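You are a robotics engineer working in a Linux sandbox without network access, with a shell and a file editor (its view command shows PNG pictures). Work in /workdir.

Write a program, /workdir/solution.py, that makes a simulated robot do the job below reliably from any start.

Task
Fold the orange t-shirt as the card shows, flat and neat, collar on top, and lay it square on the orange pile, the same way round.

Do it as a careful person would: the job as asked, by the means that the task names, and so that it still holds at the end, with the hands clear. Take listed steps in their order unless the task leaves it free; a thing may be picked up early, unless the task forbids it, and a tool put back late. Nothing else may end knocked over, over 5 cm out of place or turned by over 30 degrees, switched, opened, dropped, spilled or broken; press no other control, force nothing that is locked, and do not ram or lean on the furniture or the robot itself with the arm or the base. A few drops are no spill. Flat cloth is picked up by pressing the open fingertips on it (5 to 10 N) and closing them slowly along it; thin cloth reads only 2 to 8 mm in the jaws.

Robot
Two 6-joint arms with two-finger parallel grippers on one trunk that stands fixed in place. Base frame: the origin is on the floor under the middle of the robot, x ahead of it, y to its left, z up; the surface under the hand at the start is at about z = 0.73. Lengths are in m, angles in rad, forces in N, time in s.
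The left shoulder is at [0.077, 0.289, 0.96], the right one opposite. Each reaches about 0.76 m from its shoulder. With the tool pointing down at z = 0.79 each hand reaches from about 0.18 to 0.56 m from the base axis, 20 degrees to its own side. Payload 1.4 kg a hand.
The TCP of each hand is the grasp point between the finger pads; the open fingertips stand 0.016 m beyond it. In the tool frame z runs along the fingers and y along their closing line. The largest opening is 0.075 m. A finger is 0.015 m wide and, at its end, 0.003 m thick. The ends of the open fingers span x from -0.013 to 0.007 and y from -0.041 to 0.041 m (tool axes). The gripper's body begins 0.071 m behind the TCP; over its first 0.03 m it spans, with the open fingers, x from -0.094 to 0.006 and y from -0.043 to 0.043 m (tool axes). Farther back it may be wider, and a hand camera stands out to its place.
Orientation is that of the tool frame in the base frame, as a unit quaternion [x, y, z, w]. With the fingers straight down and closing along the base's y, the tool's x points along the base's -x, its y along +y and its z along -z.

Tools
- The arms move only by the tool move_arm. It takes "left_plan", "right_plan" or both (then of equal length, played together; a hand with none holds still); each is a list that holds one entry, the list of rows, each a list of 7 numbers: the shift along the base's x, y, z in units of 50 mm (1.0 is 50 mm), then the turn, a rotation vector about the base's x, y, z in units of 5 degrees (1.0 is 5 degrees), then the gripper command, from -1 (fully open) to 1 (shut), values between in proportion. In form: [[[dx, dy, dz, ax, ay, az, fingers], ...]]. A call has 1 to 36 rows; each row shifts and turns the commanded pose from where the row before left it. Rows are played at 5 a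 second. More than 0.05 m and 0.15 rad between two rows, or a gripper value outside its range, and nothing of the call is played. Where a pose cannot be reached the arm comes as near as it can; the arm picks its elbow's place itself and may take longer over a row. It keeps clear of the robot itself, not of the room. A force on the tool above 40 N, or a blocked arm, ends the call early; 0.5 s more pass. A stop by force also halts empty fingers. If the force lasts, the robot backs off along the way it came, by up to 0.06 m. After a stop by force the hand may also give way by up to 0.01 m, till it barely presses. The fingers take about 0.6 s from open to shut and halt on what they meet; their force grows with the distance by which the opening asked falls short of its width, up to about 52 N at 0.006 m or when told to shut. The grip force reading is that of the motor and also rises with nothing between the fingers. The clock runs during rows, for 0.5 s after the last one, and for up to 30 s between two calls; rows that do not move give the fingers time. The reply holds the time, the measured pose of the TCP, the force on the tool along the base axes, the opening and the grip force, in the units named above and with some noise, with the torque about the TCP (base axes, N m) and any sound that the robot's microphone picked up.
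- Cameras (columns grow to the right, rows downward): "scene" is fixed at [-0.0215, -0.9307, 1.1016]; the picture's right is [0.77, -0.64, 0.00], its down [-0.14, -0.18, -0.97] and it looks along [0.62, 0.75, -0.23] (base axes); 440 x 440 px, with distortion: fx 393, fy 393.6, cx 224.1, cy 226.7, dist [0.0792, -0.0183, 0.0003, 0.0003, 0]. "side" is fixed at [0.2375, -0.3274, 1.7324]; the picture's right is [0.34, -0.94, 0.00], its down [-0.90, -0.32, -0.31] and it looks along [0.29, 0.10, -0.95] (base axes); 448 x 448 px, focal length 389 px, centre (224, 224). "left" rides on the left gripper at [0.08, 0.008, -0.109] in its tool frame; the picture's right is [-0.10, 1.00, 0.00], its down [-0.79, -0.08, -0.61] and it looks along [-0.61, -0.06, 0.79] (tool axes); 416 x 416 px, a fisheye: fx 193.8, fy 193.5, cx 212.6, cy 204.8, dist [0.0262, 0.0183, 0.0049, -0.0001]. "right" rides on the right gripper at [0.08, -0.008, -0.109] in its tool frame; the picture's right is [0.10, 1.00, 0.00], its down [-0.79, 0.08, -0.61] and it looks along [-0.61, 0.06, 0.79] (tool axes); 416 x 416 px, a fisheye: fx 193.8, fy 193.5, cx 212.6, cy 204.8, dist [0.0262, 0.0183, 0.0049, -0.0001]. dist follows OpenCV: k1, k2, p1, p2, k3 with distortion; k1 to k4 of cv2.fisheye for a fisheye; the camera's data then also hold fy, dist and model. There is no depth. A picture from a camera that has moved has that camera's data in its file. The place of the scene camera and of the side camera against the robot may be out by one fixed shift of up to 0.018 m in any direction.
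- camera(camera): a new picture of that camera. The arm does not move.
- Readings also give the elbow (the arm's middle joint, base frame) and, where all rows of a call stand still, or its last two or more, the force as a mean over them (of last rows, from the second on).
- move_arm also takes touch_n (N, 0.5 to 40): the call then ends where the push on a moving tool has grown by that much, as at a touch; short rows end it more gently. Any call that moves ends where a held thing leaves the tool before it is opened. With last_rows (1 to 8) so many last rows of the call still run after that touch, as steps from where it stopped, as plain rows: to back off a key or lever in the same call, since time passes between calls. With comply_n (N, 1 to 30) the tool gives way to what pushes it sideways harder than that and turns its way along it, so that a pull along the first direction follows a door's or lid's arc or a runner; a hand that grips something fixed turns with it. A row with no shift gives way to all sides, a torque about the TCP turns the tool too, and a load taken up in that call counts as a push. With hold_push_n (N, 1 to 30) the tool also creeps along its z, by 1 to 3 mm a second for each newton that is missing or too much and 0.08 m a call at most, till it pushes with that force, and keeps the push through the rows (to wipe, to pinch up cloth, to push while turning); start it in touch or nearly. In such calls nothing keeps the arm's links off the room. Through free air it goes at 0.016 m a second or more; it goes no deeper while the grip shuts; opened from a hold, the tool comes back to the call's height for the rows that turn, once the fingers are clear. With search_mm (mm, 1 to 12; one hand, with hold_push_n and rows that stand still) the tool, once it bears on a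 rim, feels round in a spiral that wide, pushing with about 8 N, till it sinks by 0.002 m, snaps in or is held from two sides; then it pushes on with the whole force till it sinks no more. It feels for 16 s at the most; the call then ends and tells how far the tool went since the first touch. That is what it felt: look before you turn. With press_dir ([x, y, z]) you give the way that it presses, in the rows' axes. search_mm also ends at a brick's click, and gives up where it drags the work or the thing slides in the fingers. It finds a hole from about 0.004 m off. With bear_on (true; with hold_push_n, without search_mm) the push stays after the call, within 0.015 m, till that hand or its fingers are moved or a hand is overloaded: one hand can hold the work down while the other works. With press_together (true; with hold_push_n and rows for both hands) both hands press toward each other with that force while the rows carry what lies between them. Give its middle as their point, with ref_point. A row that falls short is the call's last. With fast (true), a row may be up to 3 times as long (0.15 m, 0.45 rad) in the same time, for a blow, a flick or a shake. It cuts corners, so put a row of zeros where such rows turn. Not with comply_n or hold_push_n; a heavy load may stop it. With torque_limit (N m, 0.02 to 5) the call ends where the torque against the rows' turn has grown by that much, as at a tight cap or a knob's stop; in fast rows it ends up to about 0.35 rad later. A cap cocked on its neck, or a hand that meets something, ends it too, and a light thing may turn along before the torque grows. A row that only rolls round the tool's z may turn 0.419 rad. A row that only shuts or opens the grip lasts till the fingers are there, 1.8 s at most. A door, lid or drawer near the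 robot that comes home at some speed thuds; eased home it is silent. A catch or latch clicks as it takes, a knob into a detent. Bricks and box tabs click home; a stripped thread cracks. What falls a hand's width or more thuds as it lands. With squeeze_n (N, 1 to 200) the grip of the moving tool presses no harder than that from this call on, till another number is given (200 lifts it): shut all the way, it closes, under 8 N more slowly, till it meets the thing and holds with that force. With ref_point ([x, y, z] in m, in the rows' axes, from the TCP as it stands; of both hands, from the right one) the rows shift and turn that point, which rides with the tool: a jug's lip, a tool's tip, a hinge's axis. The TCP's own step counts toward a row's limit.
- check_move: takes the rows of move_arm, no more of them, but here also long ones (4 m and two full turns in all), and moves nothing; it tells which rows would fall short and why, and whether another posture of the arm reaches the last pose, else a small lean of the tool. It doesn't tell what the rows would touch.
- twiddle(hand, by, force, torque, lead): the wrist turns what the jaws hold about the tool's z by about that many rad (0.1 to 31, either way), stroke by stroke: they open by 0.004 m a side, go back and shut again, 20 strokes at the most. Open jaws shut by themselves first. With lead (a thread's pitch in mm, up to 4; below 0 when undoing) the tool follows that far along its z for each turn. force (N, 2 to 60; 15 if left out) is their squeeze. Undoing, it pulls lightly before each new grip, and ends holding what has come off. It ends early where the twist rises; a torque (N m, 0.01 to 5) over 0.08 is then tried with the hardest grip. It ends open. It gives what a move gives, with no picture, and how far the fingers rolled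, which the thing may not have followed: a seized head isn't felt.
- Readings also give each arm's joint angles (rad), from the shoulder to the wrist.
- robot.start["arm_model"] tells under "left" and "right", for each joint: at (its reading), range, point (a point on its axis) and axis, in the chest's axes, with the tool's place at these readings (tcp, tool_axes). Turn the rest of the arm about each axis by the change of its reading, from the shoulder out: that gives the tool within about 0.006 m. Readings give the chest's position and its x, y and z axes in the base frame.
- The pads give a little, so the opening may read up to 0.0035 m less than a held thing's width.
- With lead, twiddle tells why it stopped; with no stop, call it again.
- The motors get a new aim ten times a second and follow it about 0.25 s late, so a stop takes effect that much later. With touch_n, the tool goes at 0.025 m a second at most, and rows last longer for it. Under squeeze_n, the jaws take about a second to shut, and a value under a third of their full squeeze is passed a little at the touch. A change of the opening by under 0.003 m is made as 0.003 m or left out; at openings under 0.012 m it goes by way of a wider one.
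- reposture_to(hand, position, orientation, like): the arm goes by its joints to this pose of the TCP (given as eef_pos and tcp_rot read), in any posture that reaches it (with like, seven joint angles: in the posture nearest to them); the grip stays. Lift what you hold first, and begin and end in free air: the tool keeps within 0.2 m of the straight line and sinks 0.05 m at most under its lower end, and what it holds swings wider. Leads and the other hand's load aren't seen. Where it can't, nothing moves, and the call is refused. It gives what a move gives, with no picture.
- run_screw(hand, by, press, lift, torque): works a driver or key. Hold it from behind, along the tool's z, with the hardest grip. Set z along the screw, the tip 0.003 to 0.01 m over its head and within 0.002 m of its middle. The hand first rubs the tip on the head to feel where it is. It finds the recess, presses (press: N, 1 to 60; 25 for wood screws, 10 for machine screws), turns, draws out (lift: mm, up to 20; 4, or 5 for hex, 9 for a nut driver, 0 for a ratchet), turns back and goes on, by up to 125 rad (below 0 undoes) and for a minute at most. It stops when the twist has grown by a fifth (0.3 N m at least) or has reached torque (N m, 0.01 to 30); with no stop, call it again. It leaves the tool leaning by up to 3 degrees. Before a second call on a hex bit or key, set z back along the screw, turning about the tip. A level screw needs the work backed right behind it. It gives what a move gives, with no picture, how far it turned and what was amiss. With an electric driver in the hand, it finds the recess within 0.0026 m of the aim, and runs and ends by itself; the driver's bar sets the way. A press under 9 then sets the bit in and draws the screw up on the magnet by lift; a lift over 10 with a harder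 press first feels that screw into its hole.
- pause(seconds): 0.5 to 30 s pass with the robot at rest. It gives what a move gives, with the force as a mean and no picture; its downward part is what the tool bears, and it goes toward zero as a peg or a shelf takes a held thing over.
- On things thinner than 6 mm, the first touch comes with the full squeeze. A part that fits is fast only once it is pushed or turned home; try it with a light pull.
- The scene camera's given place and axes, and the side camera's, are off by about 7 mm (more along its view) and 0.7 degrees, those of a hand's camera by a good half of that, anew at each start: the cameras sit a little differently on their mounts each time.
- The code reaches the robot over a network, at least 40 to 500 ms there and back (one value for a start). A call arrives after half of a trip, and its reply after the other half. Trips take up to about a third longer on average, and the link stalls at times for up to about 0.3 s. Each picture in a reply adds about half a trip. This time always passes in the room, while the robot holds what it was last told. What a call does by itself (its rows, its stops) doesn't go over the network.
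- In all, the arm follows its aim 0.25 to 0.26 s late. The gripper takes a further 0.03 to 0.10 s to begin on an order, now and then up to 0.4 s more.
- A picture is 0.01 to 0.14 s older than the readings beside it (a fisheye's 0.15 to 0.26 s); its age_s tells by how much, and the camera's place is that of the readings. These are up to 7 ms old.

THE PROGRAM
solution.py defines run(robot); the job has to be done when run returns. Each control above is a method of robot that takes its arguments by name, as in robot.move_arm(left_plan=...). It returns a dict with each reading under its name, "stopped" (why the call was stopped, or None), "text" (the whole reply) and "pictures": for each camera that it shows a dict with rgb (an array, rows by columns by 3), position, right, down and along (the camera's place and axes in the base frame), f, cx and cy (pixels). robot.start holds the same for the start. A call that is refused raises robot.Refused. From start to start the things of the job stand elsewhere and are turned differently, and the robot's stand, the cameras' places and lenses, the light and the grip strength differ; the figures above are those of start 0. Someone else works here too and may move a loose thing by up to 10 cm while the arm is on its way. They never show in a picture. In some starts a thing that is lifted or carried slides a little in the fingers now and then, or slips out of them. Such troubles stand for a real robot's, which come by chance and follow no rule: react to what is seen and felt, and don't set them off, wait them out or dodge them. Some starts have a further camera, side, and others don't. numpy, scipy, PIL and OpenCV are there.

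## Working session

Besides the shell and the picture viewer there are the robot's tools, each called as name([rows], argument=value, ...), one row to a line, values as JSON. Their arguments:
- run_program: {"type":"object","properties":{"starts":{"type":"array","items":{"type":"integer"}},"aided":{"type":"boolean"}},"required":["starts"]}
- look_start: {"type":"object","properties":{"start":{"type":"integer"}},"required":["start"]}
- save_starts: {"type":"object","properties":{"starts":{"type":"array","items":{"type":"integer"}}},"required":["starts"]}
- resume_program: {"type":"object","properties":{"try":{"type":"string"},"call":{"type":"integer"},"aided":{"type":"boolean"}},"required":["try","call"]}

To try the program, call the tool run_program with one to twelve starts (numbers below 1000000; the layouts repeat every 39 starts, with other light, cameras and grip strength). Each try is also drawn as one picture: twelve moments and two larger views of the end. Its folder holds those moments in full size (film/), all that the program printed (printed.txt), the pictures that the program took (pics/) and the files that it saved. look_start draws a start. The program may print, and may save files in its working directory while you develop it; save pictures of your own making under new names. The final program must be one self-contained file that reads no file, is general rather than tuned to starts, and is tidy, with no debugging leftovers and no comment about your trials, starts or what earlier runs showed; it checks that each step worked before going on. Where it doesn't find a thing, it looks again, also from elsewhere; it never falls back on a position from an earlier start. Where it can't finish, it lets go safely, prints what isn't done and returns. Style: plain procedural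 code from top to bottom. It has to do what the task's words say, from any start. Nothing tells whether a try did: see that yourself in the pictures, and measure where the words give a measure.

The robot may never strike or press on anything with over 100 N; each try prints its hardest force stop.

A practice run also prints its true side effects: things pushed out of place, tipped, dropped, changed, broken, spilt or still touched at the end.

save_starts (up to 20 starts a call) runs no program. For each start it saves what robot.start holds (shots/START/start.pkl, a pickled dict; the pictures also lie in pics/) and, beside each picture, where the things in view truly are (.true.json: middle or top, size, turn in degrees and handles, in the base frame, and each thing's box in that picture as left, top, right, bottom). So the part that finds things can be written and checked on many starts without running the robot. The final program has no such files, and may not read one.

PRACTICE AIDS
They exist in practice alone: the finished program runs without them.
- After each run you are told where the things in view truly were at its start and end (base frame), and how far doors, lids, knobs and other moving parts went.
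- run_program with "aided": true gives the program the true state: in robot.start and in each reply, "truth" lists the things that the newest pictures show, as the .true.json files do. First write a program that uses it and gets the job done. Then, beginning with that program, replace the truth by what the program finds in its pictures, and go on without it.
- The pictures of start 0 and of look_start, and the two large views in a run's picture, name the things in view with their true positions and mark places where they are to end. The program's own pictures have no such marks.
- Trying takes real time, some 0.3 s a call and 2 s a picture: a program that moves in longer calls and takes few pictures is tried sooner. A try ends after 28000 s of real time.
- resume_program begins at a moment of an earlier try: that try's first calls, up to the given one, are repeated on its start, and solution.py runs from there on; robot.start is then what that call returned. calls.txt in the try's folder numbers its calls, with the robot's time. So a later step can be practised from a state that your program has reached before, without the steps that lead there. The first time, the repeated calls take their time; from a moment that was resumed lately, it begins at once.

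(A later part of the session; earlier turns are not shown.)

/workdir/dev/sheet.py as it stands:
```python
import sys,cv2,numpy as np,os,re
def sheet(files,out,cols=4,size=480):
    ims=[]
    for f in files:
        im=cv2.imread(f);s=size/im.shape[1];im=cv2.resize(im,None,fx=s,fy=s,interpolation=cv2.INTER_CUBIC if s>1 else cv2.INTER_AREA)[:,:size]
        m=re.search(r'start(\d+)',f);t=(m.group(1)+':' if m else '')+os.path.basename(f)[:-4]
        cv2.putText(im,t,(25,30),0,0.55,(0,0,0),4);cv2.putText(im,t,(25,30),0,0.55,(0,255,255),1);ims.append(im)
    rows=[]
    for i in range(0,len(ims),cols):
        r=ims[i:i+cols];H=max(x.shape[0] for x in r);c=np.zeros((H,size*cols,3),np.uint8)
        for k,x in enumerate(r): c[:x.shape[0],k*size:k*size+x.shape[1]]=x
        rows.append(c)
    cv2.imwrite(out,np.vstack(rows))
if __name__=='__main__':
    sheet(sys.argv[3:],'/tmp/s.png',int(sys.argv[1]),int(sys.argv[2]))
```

run_program(starts=[9,12,14,8,15,19,0,10,3,11,1,16], aided=true)

```text
start 9: the program ran to its end; ended at 259 s after 129 calls; force stops 0; side effects: none; picture: runs/011_start9/film.png
truly, at the start (base frame, m): orange t-shirt middle [0.434, 0.0, 0.732], its own corners (two of the hem, then the upper outer ends) [[0.174, 0.182, 0.732], [0.174, -0.182, 0.733], [0.561, -0.275, 0.733], [0.561, 0.274, 0.733]], the middle of its top edge [0.658, 0.0, 0.732], 100% lying open; folded orange t-shirt middle [0.391, -0.419, 0.761], turned -77.0 degrees; folded orange t-shirt middle [0.391, -0.409, 0.74], turned -80.0 degrees; small brown beer bottle middle [0.38, 0.553, 0.8], turned -10.0 degrees; small green beer bottle middle [0.467, 0.553, 0.8], turned 60.0 degrees
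truly, at the end (base frame, m): orange t-shirt middle [0.384, -0.425, 0.783], its own corners (two of the hem, then the upper outer ends) [[0.395, -0.335, 0.777], [0.445, -0.521, 0.742], [0.492, -0.401, 0.772], [0.422, -0.42, 0.772]], the middle of its top edge [0.52, -0.389, 0.747], 33% lying open; folded orange t-shirt middle [0.391, -0.419, 0.761], turned -77.0 degrees; folded orange t-shirt middle [0.391, -0.409, 0.74], turned -80.0 degrees; folding card middle [0.736, -0.431, 0.863], turned -92.0 degrees; small brown beer bottle middle [0.38, 0.553, 0.8], turned -10.0 degrees; small green beer bottle middle [0.467, 0.553, 0.8], turned 60.0 degrees

start 12: the program ran to its end; ended at 255 s after 122 calls; force stops 0; side effects: none; picture: runs/011_start12/film.png
truly, at the start (base frame, m): orange t-shirt middle [0.434, 0.0, 0.732], its own corners (two of the hem, then the upper outer ends) [[0.174, 0.182, 0.732], [0.174, -0.182, 0.733], [0.561, -0.275, 0.733], [0.561, 0.274, 0.733]], the middle of its top edge [0.658, 0.0, 0.732], 100% lying open; folded orange t-shirt middle [0.317, -0.372, 0.761], turned -89.0 degrees; folded orange t-shirt middle [0.314, -0.369, 0.74], turned -91.0 degrees; small brown beer bottle middle [0.38, 0.553, 0.8], turned -10.0 degrees; small green beer bottle middle [0.467, 0.553, 0.8], turned 60.0 degrees
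truly, at the end (base frame, m): orange t-shirt middle [0.312, -0.382, 0.788], its own corners (two of the hem, then the upper outer ends) [[0.408, -0.326, 0.775], [0.401, -0.432, 0.773], [0.384, -0.371, 0.786], [0.332, -0.383, 0.778]], the middle of its top edge [0.417, -0.363, 0.773], 24% lying open; folded orange t-shirt middle [0.317, -0.372, 0.761], turned -89.0 degrees; folded orange t-shirt middle [0.314, -0.369, 0.74], turned -91.0 degrees; small brown beer bottle middle [0.38, 0.553, 0.8], turned -10.0 degrees; small green beer bottle middle [0.467, 0.553, 0.8], turned 60.0 degrees

start 14: the program ran to its end; ended at 223 s after 122 calls; force stops 0; side effects: none; picture: runs/011_start14/film.png
truly, at the start (base frame, m): orange t-shirt middle [0.434, 0.0, 0.732], its own corners (two of the hem, then the upper outer ends) [[0.174, 0.182, 0.732], [0.174, -0.182, 0.733], [0.561, -0.275, 0.733], [0.561, 0.274, 0.733]], the middle of its top edge [0.658, 0.0, 0.732], 100% lying open; folded orange t-shirt middle [0.33, -0.386, 0.761], turned -75.0 degrees; folded orange t-shirt middle [0.329, -0.377, 0.74], turned -77.0 degrees
truly, at the end (base frame, m): orange t-shirt middle [0.326, -0.393, 0.786], its own corners (two of the hem, then the upper outer ends) [[0.361, -0.302, 0.773], [0.42, -0.462, 0.78], [0.403, -0.355, 0.773], [0.335, -0.399, 0.776]], the middle of its top edge [0.455, -0.347, 0.755], 29% lying open; folded orange t-shirt middle [0.33, -0.386, 0.761], turned -75.0 degrees; folded orange t-shirt middle [0.329, -0.377, 0.74], turned -77.0 degrees; small brown beer bottle middle [0.38, 0.553, 0.8], turned -10.0 degrees; small green beer bottle middle [0.467, 0.553, 0.8], turned 60.0 degrees; folding card middle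 [0.735, -0.42, 0.863], turned -94.0 degrees

start 8: the program ran to its end; ended at 267 s after 123 calls; force stops 0; side effects: none; picture: runs/011_start8/film.png
truly, at the start (base frame, m): orange t-shirt middle [0.484, 0.05, 0.732], its own corners (two of the hem, then the upper outer ends) [[0.224, 0.232, 0.732], [0.224, -0.132, 0.733], [0.611, -0.224, 0.733], [0.611, 0.324, 0.733]], the middle of its top edge [0.708, 0.05, 0.732], 100% lying open; folded orange t-shirt middle [0.394, -0.347, 0.761], turned -75.0 degrees; folded orange t-shirt middle [0.393, -0.338, 0.74], turned -78.0 degrees
truly, at the end (base frame, m): orange t-shirt middle [0.402, -0.351, 0.785], its own corners (two of the hem, then the upper outer ends) [[0.456, -0.254, 0.775], [0.493, -0.378, 0.781], [0.457, -0.291, 0.795], [0.444, -0.341, 0.785]], the middle of its top edge [0.524, -0.331, 0.757], 27% lying open; folded orange t-shirt middle [0.394, -0.347, 0.761], turned -75.0 degrees; folded orange t-shirt middle [0.393, -0.338, 0.74], turned -78.0 degrees; folding card middle [0.784, -0.38, 0.863], turned -90.0 degrees

start 15: the program ran to its end; ended at 222 s after 125 calls; force stops 0; side effects: none; picture: runs/011_start15/film.png
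truly, at the start (base frame, m): orange t-shirt middle [0.434, 0.0, 0.732], its own corners (two of the hem, then the upper outer ends) [[0.174, 0.182, 0.732], [0.174, -0.182, 0.733], [0.561, -0.275, 0.733], [0.561, 0.274, 0.733]], the middle of its top edge [0.658, 0.0, 0.732], 100% lying open; folded orange t-shirt middle [0.317, -0.371, 0.761], turned -85.0 degrees; folded orange t-shirt middle [0.317, -0.365, 0.74], turned -88.0 degrees; small brown beer bottle middle [0.38, 0.553, 0.8], turned -10.0 degrees; small green beer bottle middle [0.467, 0.553, 0.8], turned 60.0 degrees
truly, at the end (base frame, m): orange t-shirt middle [0.312, -0.378, 0.785], its own corners (two of the hem, then the upper outer ends) [[0.37, -0.289, 0.775], [0.4, -0.481, 0.755], [0.402, -0.36, 0.772], [0.328, -0.369, 0.776]], the middle of its top edge [0.448, -0.357, 0.764], 30% lying open; folded orange t-shirt middle [0.317, -0.371, 0.761], turned -85.0 degrees; folded orange t-shirt middle [0.317, -0.365, 0.74], turned -88.0 degrees; small brown beer bottle middle [0.38, 0.553, 0.8], turned -10.0 degrees; small green beer bottle middle [0.467, 0.553, 0.8], turned 60.0 degrees

start 19: the program ran to its end; ended at 255 s after 126 calls; force stops 0; side effects: none; picture: runs/011_start19/film.png
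truly, at the start (base frame, m): orange t-shirt middle [0.434, 0.0, 0.732], its own corners (two of the hem, then the upper outer ends) [[0.174, 0.182, 0.732], [0.174, -0.182, 0.733], [0.561, -0.275, 0.733], [0.561, 0.274, 0.733]], the middle of its top edge [0.658, 0.0, 0.732], 100% lying open; folded orange t-shirt middle [0.347, -0.402, 0.761], turned -91.0 degrees; folded orange t-shirt middle [0.345, -0.399, 0.74], turned -93.0 degrees
truly, at the end (base frame, m): orange t-shirt middle [0.361, -0.413, 0.782], its own corners (two of the hem, then the upper outer ends) [[0.434, -0.368, 0.774], [0.427, -0.498, 0.776], [0.451, -0.408, 0.773], [0.416, -0.408, 0.778]], the middle of its top edge [0.477, -0.415, 0.74], 28% lying open; folded orange t-shirt middle [0.347, -0.402, 0.761], turned -91.0 degrees; folded orange t-shirt middle [0.345, -0.399, 0.74], turned -93.0 degrees; small brown beer bottle middle [0.38, 0.553, 0.8], turned -10.0 degrees; small green beer bottle middle [0.467, 0.553, 0.8], turned 60.0 degrees; folding card middle [0.743, -0.423, 0.863], turned -94.0 degrees

start 0: the program ran to its end; ended at 256 s after 125 calls; force stops 0; side effects: none; picture: runs/011_start0/film.png
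truly, at the start (base frame, m): orange t-shirt middle [0.484, -0.05, 0.732], its own corners (two of the hem, then the upper outer ends) [[0.224, 0.132, 0.732], [0.224, -0.232, 0.733], [0.611, -0.325, 0.733], [0.611, 0.224, 0.733]], the middle of its top edge [0.708, -0.05, 0.732], 100% lying open; folded orange t-shirt middle [0.345, -0.417, 0.761], turned -88.0 degrees; folded orange t-shirt middle [0.342, -0.413, 0.74], turned -91.0 degrees
truly, at the end (base frame, m): orange t-shirt middle [0.363, -0.414, 0.782], its own corners (two of the hem, then the upper outer ends) [[0.435, -0.355, 0.773], [0.456, -0.495, 0.775], [0.445, -0.381, 0.774], [0.405, -0.409, 0.78]], the middle of its top edge [0.473, -0.374, 0.739], 30% lying open; folded orange t-shirt middle [0.345, -0.417, 0.761], turned -88.0 degrees; folded orange t-shirt middle [0.342, -0.413, 0.74], turned -91.0 degrees; small brown beer bottle middle [0.43, 0.503, 0.8], turned -10.0 degrees; small green beer bottle middle [0.517, 0.503, 0.8], turned 60.0 degrees; small brown beer bottle middle [0.43, 0.589, 0.8], turned -50.0 degrees; caddy floor middle [0.31, 0.585, 0.759], turned -90.0 degrees

start 10: the program ran to its end; ended at 236 s after 126 calls; force stops 0; side effects: none; picture: runs/011_start10/film.png
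truly, at the start (base frame, m): orange t-shirt middle [0.484, -0.1, 0.732], its own corners (two of the hem, then the upper outer ends) [[0.224, 0.082, 0.732], [0.224, -0.282, 0.733], [0.611, -0.375, 0.733], [0.611, 0.174, 0.733]], the middle of its top edge [0.708, -0.1, 0.732], 100% lying open; folded orange t-shirt middle [0.381, -0.475, 0.761], turned -82.0 degrees; folded orange t-shirt middle [0.381, -0.466, 0.74], turned -85.0 degrees; small brown beer bottle middle [0.43, 0.453, 0.8], turned -10.0 degrees
truly, at the end (base frame, m): orange t-shirt middle [0.382, -0.445, 0.783], its own corners (two of the hem, then the upper outer ends) [[0.466, -0.365, 0.775], [0.482, -0.531, 0.773], [0.447, -0.411, 0.794], [0.454, -0.43, 0.782]], the middle of its top edge [0.499, -0.424, 0.764], 29% lying open; folded orange t-shirt middle [0.381, -0.475, 0.761], turned -82.0 degrees; folded orange t-shirt middle [0.381, -0.466, 0.74], turned -85.0 degrees; small brown beer bottle middle [0.43, 0.453, 0.8], turned -10.0 degrees; small green beer bottle middle [0.517, 0.453, 0.8], turned 60.0 degrees; small brown beer bottle middle [0.43, 0.539, 0.8], turned -50.0 degrees; folding card middle [0.76, -0.518, 0.863], turned -91.0 degrees; caddy floor middle [0.31, 0.535, 0.759], turned -90.0 degrees; small green beer bottle middle [0.517, 0.539, 0.8], turned 20.0 degrees

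start 3: the program ran to its end; ended at 247 s after 125 calls; force stops 0; side effects: none; picture: runs/011_start3/film.png
truly, at the start (base frame, m): orange t-shirt middle [0.484, 0.1, 0.732], its own corners (two of the hem, then the upper outer ends) [[0.224, 0.282, 0.732], [0.224, -0.082, 0.733], [0.611, -0.175, 0.733], [0.611, 0.374, 0.733]], the middle of its top edge [0.708, 0.1, 0.732], 100% lying open; folded orange t-shirt middle [0.372, -0.257, 0.761], turned -95.0 degrees; folded orange t-shirt middle [0.369, -0.258, 0.74], turned -98.0 degrees; small brown beer bottle middle [0.43, 0.653, 0.8], turned -10.0 degrees
truly, at the end (base frame, m): orange t-shirt middle [0.376, -0.256, 0.785], its own corners (two of the hem, then the upper outer ends) [[0.47, -0.207, 0.778], [0.449, -0.303, 0.773], [0.448, -0.209, 0.799], [0.427, -0.287, 0.783]], the middle of its top edge [0.502, -0.272, 0.755], 27% lying open; folded orange t-shirt middle [0.372, -0.257, 0.761], turned -95.0 degrees; folded orange t-shirt middle [0.369, -0.258, 0.74], turned -98.0 degrees; folding card middle [0.757, -0.318, 0.863], turned -89.0 degrees

start 11: the program ran to its end; ended at 242 s after 123 calls; force stops 0; side effects: none; picture: runs/011_start11/film.png
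truly, at the start (base frame, m): orange t-shirt middle [0.484, 0.1, 0.732], its own corners (two of the hem, then the upper outer ends) [[0.224, 0.282, 0.732], [0.224, -0.082, 0.733], [0.611, -0.175, 0.733], [0.611, 0.374, 0.733]], the middle of its top edge [0.708, 0.1, 0.732], 100% lying open; folded orange t-shirt middle [0.449, -0.318, 0.761], turned -78.0 degrees; folded orange t-shirt middle [0.448, -0.309, 0.74], turned -81.0 degrees
truly, at the end (base frame, m): orange t-shirt middle [0.449, -0.314, 0.783], its own corners (two of the hem, then the upper outer ends) [[0.485, -0.191, 0.736], [0.548, -0.367, 0.773], [0.508, -0.268, 0.791], [0.502, -0.284, 0.778]], the middle of its top edge [0.576, -0.303, 0.761], 31% lying open; folded orange t-shirt middle [0.449, -0.318, 0.761], turned -78.0 degrees; folded orange t-shirt middle [0.448, -0.309, 0.74], turned -81.0 degrees; folding card middle [0.765, -0.323, 0.863], turned -89.0 degrees

start 1: the program ran to its end; ended at 234 s after 125 calls; force stops 0; side effects: none; picture: runs/011_start1/film.png
truly, at the start (base frame, m): orange t-shirt middle [0.434, -0.05, 0.732], its own corners (two of the hem, then the upper outer ends) [[0.174, 0.132, 0.732], [0.174, -0.232, 0.733], [0.561, -0.325, 0.733], [0.561, 0.224, 0.733]], the middle of its top edge [0.658, -0.05, 0.732], 100% lying open; folded orange t-shirt middle [0.351, -0.454, 0.761], turned -69.0 degrees; folded orange t-shirt middle [0.349, -0.448, 0.74], turned -71.0 degrees; small brown beer bottle middle [0.38, 0.503, 0.8], turned -10.0 degrees
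truly, at the end (base frame, m): orange t-shirt middle [0.345, -0.461, 0.785], its own corners (two of the hem, then the upper outer ends) [[0.387, -0.384, 0.775], [0.458, -0.513, 0.776], [0.414, -0.4, 0.776], [0.389, -0.446, 0.78]], the middle of its top edge [0.464, -0.403, 0.77], 28% lying open; folded orange t-shirt middle [0.351, -0.454, 0.761], turned -69.0 degrees; folded orange t-shirt middle [0.349, -0.448, 0.74], turned -71.0 degrees; small brown beer bottle middle [0.38, 0.503, 0.8], turned -10.0 degrees; small green beer bottle middle [0.467, 0.503, 0.8], turned 60.0 degrees; folding card middle [0.703, -0.483, 0.863], turned -91.0 degrees; small brown beer bottle middle [0.38, 0.589, 0.8], turned -50.0 degrees; small green beer bottle middle [0.467, 0.589, 0.8], turned 20.0 degrees

start 16: the program ran to its end; ended at 261 s after 123 calls; force stops 0; side effects: none; picture: runs/011_start16/film.png
truly, at the start (base frame, m): orange t-shirt middle [0.484, -0.05, 0.732], its own corners (two of the hem, then the upper outer ends) [[0.224, 0.132, 0.732], [0.224, -0.232, 0.733], [0.611, -0.325, 0.733], [0.611, 0.224, 0.733]], the middle of its top edge [0.708, -0.05, 0.732], 100% lying open; folded orange t-shirt middle [0.37, -0.428, 0.761], turned -91.0 degrees; folded orange t-shirt middle [0.367, -0.426, 0.74], turned -93.0 degrees
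truly, at the end (base frame, m): orange t-shirt middle [0.379, -0.425, 0.787], its own corners (two of the hem, then the upper outer ends) [[0.437, -0.338, 0.776], [0.465, -0.495, 0.773], [0.452, -0.387, 0.772], [0.413, -0.387, 0.789]], the middle of its top edge [0.501, -0.391, 0.757], 28% lying open; folded orange t-shirt middle [0.37, -0.428, 0.761], turned -91.0 degrees; folded orange t-shirt middle [0.367, -0.426, 0.74], turned -93.0 degrees; small brown beer bottle middle [0.43, 0.503, 0.8], turned -10.0 degrees; small green beer bottle middle [0.517, 0.503, 0.8], turned 60.0 degrees; small brown beer bottle middle [0.43, 0.589, 0.8], turned -50.0 degrees; folding card middle [0.773, -0.466, 0.863], turned -87.0 degrees; caddy floor middle [0.31, 0.585, 0.759], turned -90.0 degrees
```

```bash
cd /workdir; python3 dev/sheet.py 6 330 runs/011_start{9,12,14,8,15,19,0,10,3,11,1,16}/v*_end.jpg && cp /tmp/s.png /tmp/s1.png; python3 dev/sheet.py 6 330 runs/011_start{9,12,14,8,15,19,0,10,3,11,1,16}/v*_round.jpg && cp /tmp/s.png /tmp/s2.png; grep -h "MISSED\|NOEDGE\|reach\|stopped" runs/011_*/log.txt | cut -c1-300 | head
```

```text
  t=198.5 w=1284 l [0.4053 0.0499 0.7364] err[ 0 -4 -2] F[-1  1  3] w0.0235 r [ 0.4935 -0.0881  0.7407] err[0 0 3] F[2 0 3] w0.0227 stopped in row 2 (right hand): the held thing left the tool; the commanded pose is now the measured one
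  t=115.6 w=685 l [0.2614 0.0378 0.7352] err[ 7 -3 -1] F[0 0 3] w0.0083 r [ 0.2563 -0.112   0.7383] err[2 8 2] F[ 0 -1  4] w0.0094 stopped in row 4 (right hand): the held thing left the tool; the commanded pose is now the measured one
  t=72.3 w=358 l [0.422  0.3333 0.7345] err[2 1 1] F[ 0 -1  4] w0.0061 r [ 0.3397 -0.0173  0.7378] err[ 0 -1  5] F[0 0 3] w0.0058 stopped in row 4 (left hand): the held thing left the tool; the commanded pose is now the measured one
  t=115.4 w=691 l [0.2937 0.0317 0.7384] err[ 7 16  1] F[0 4 6] w0.0000 r [ 0.6536 -0.0986  0.7403] err[ 1 -2  3] F[6 2 5] w0.0000  left hand out of reach, approached as far as the arm can: row 27 (row 27: the arm would meet the robot's body; short by 0.014 m and 0.052 rad)
  t=126.8 w=736 l [0.2406 0.0672 0.7332] err[-13   7 -16] F[0 0 3] w0.0450 r [ 0.2524 -0.0811  0.7449] err[-6 -4 -4] F[ 1 -1  3] w0.0448  left hand out of reach, approached as far as the arm can: row 13 (row 13: the arm would meet the robot's body; short by 0.004 m and 0.0 rad)
  t=195.3 w=1255 l [0.4206 0.0558 0.736 ] err[ 2 -3 -2] F[1 1 3] w0.0107 r [ 0.4997 -0.0842  0.7404] err[-1  1  2] F[2 0 2] w0.0107 stopped in row 3 (right hand): the held thing left the tool; the commanded pose is now the measured one
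  t=127.0 w=752 l [0.2543 0.1321 0.7354] err[ 5 -2 -1] F[0 0 2] w0.0067 r [0.2596 0.0026 0.7365] err[4 6 1] F[ 0 -1  3] w0.0103 stopped in row 4 (right hand): the held thing left the tool; the commanded pose is now the measured one
MISSED H
```

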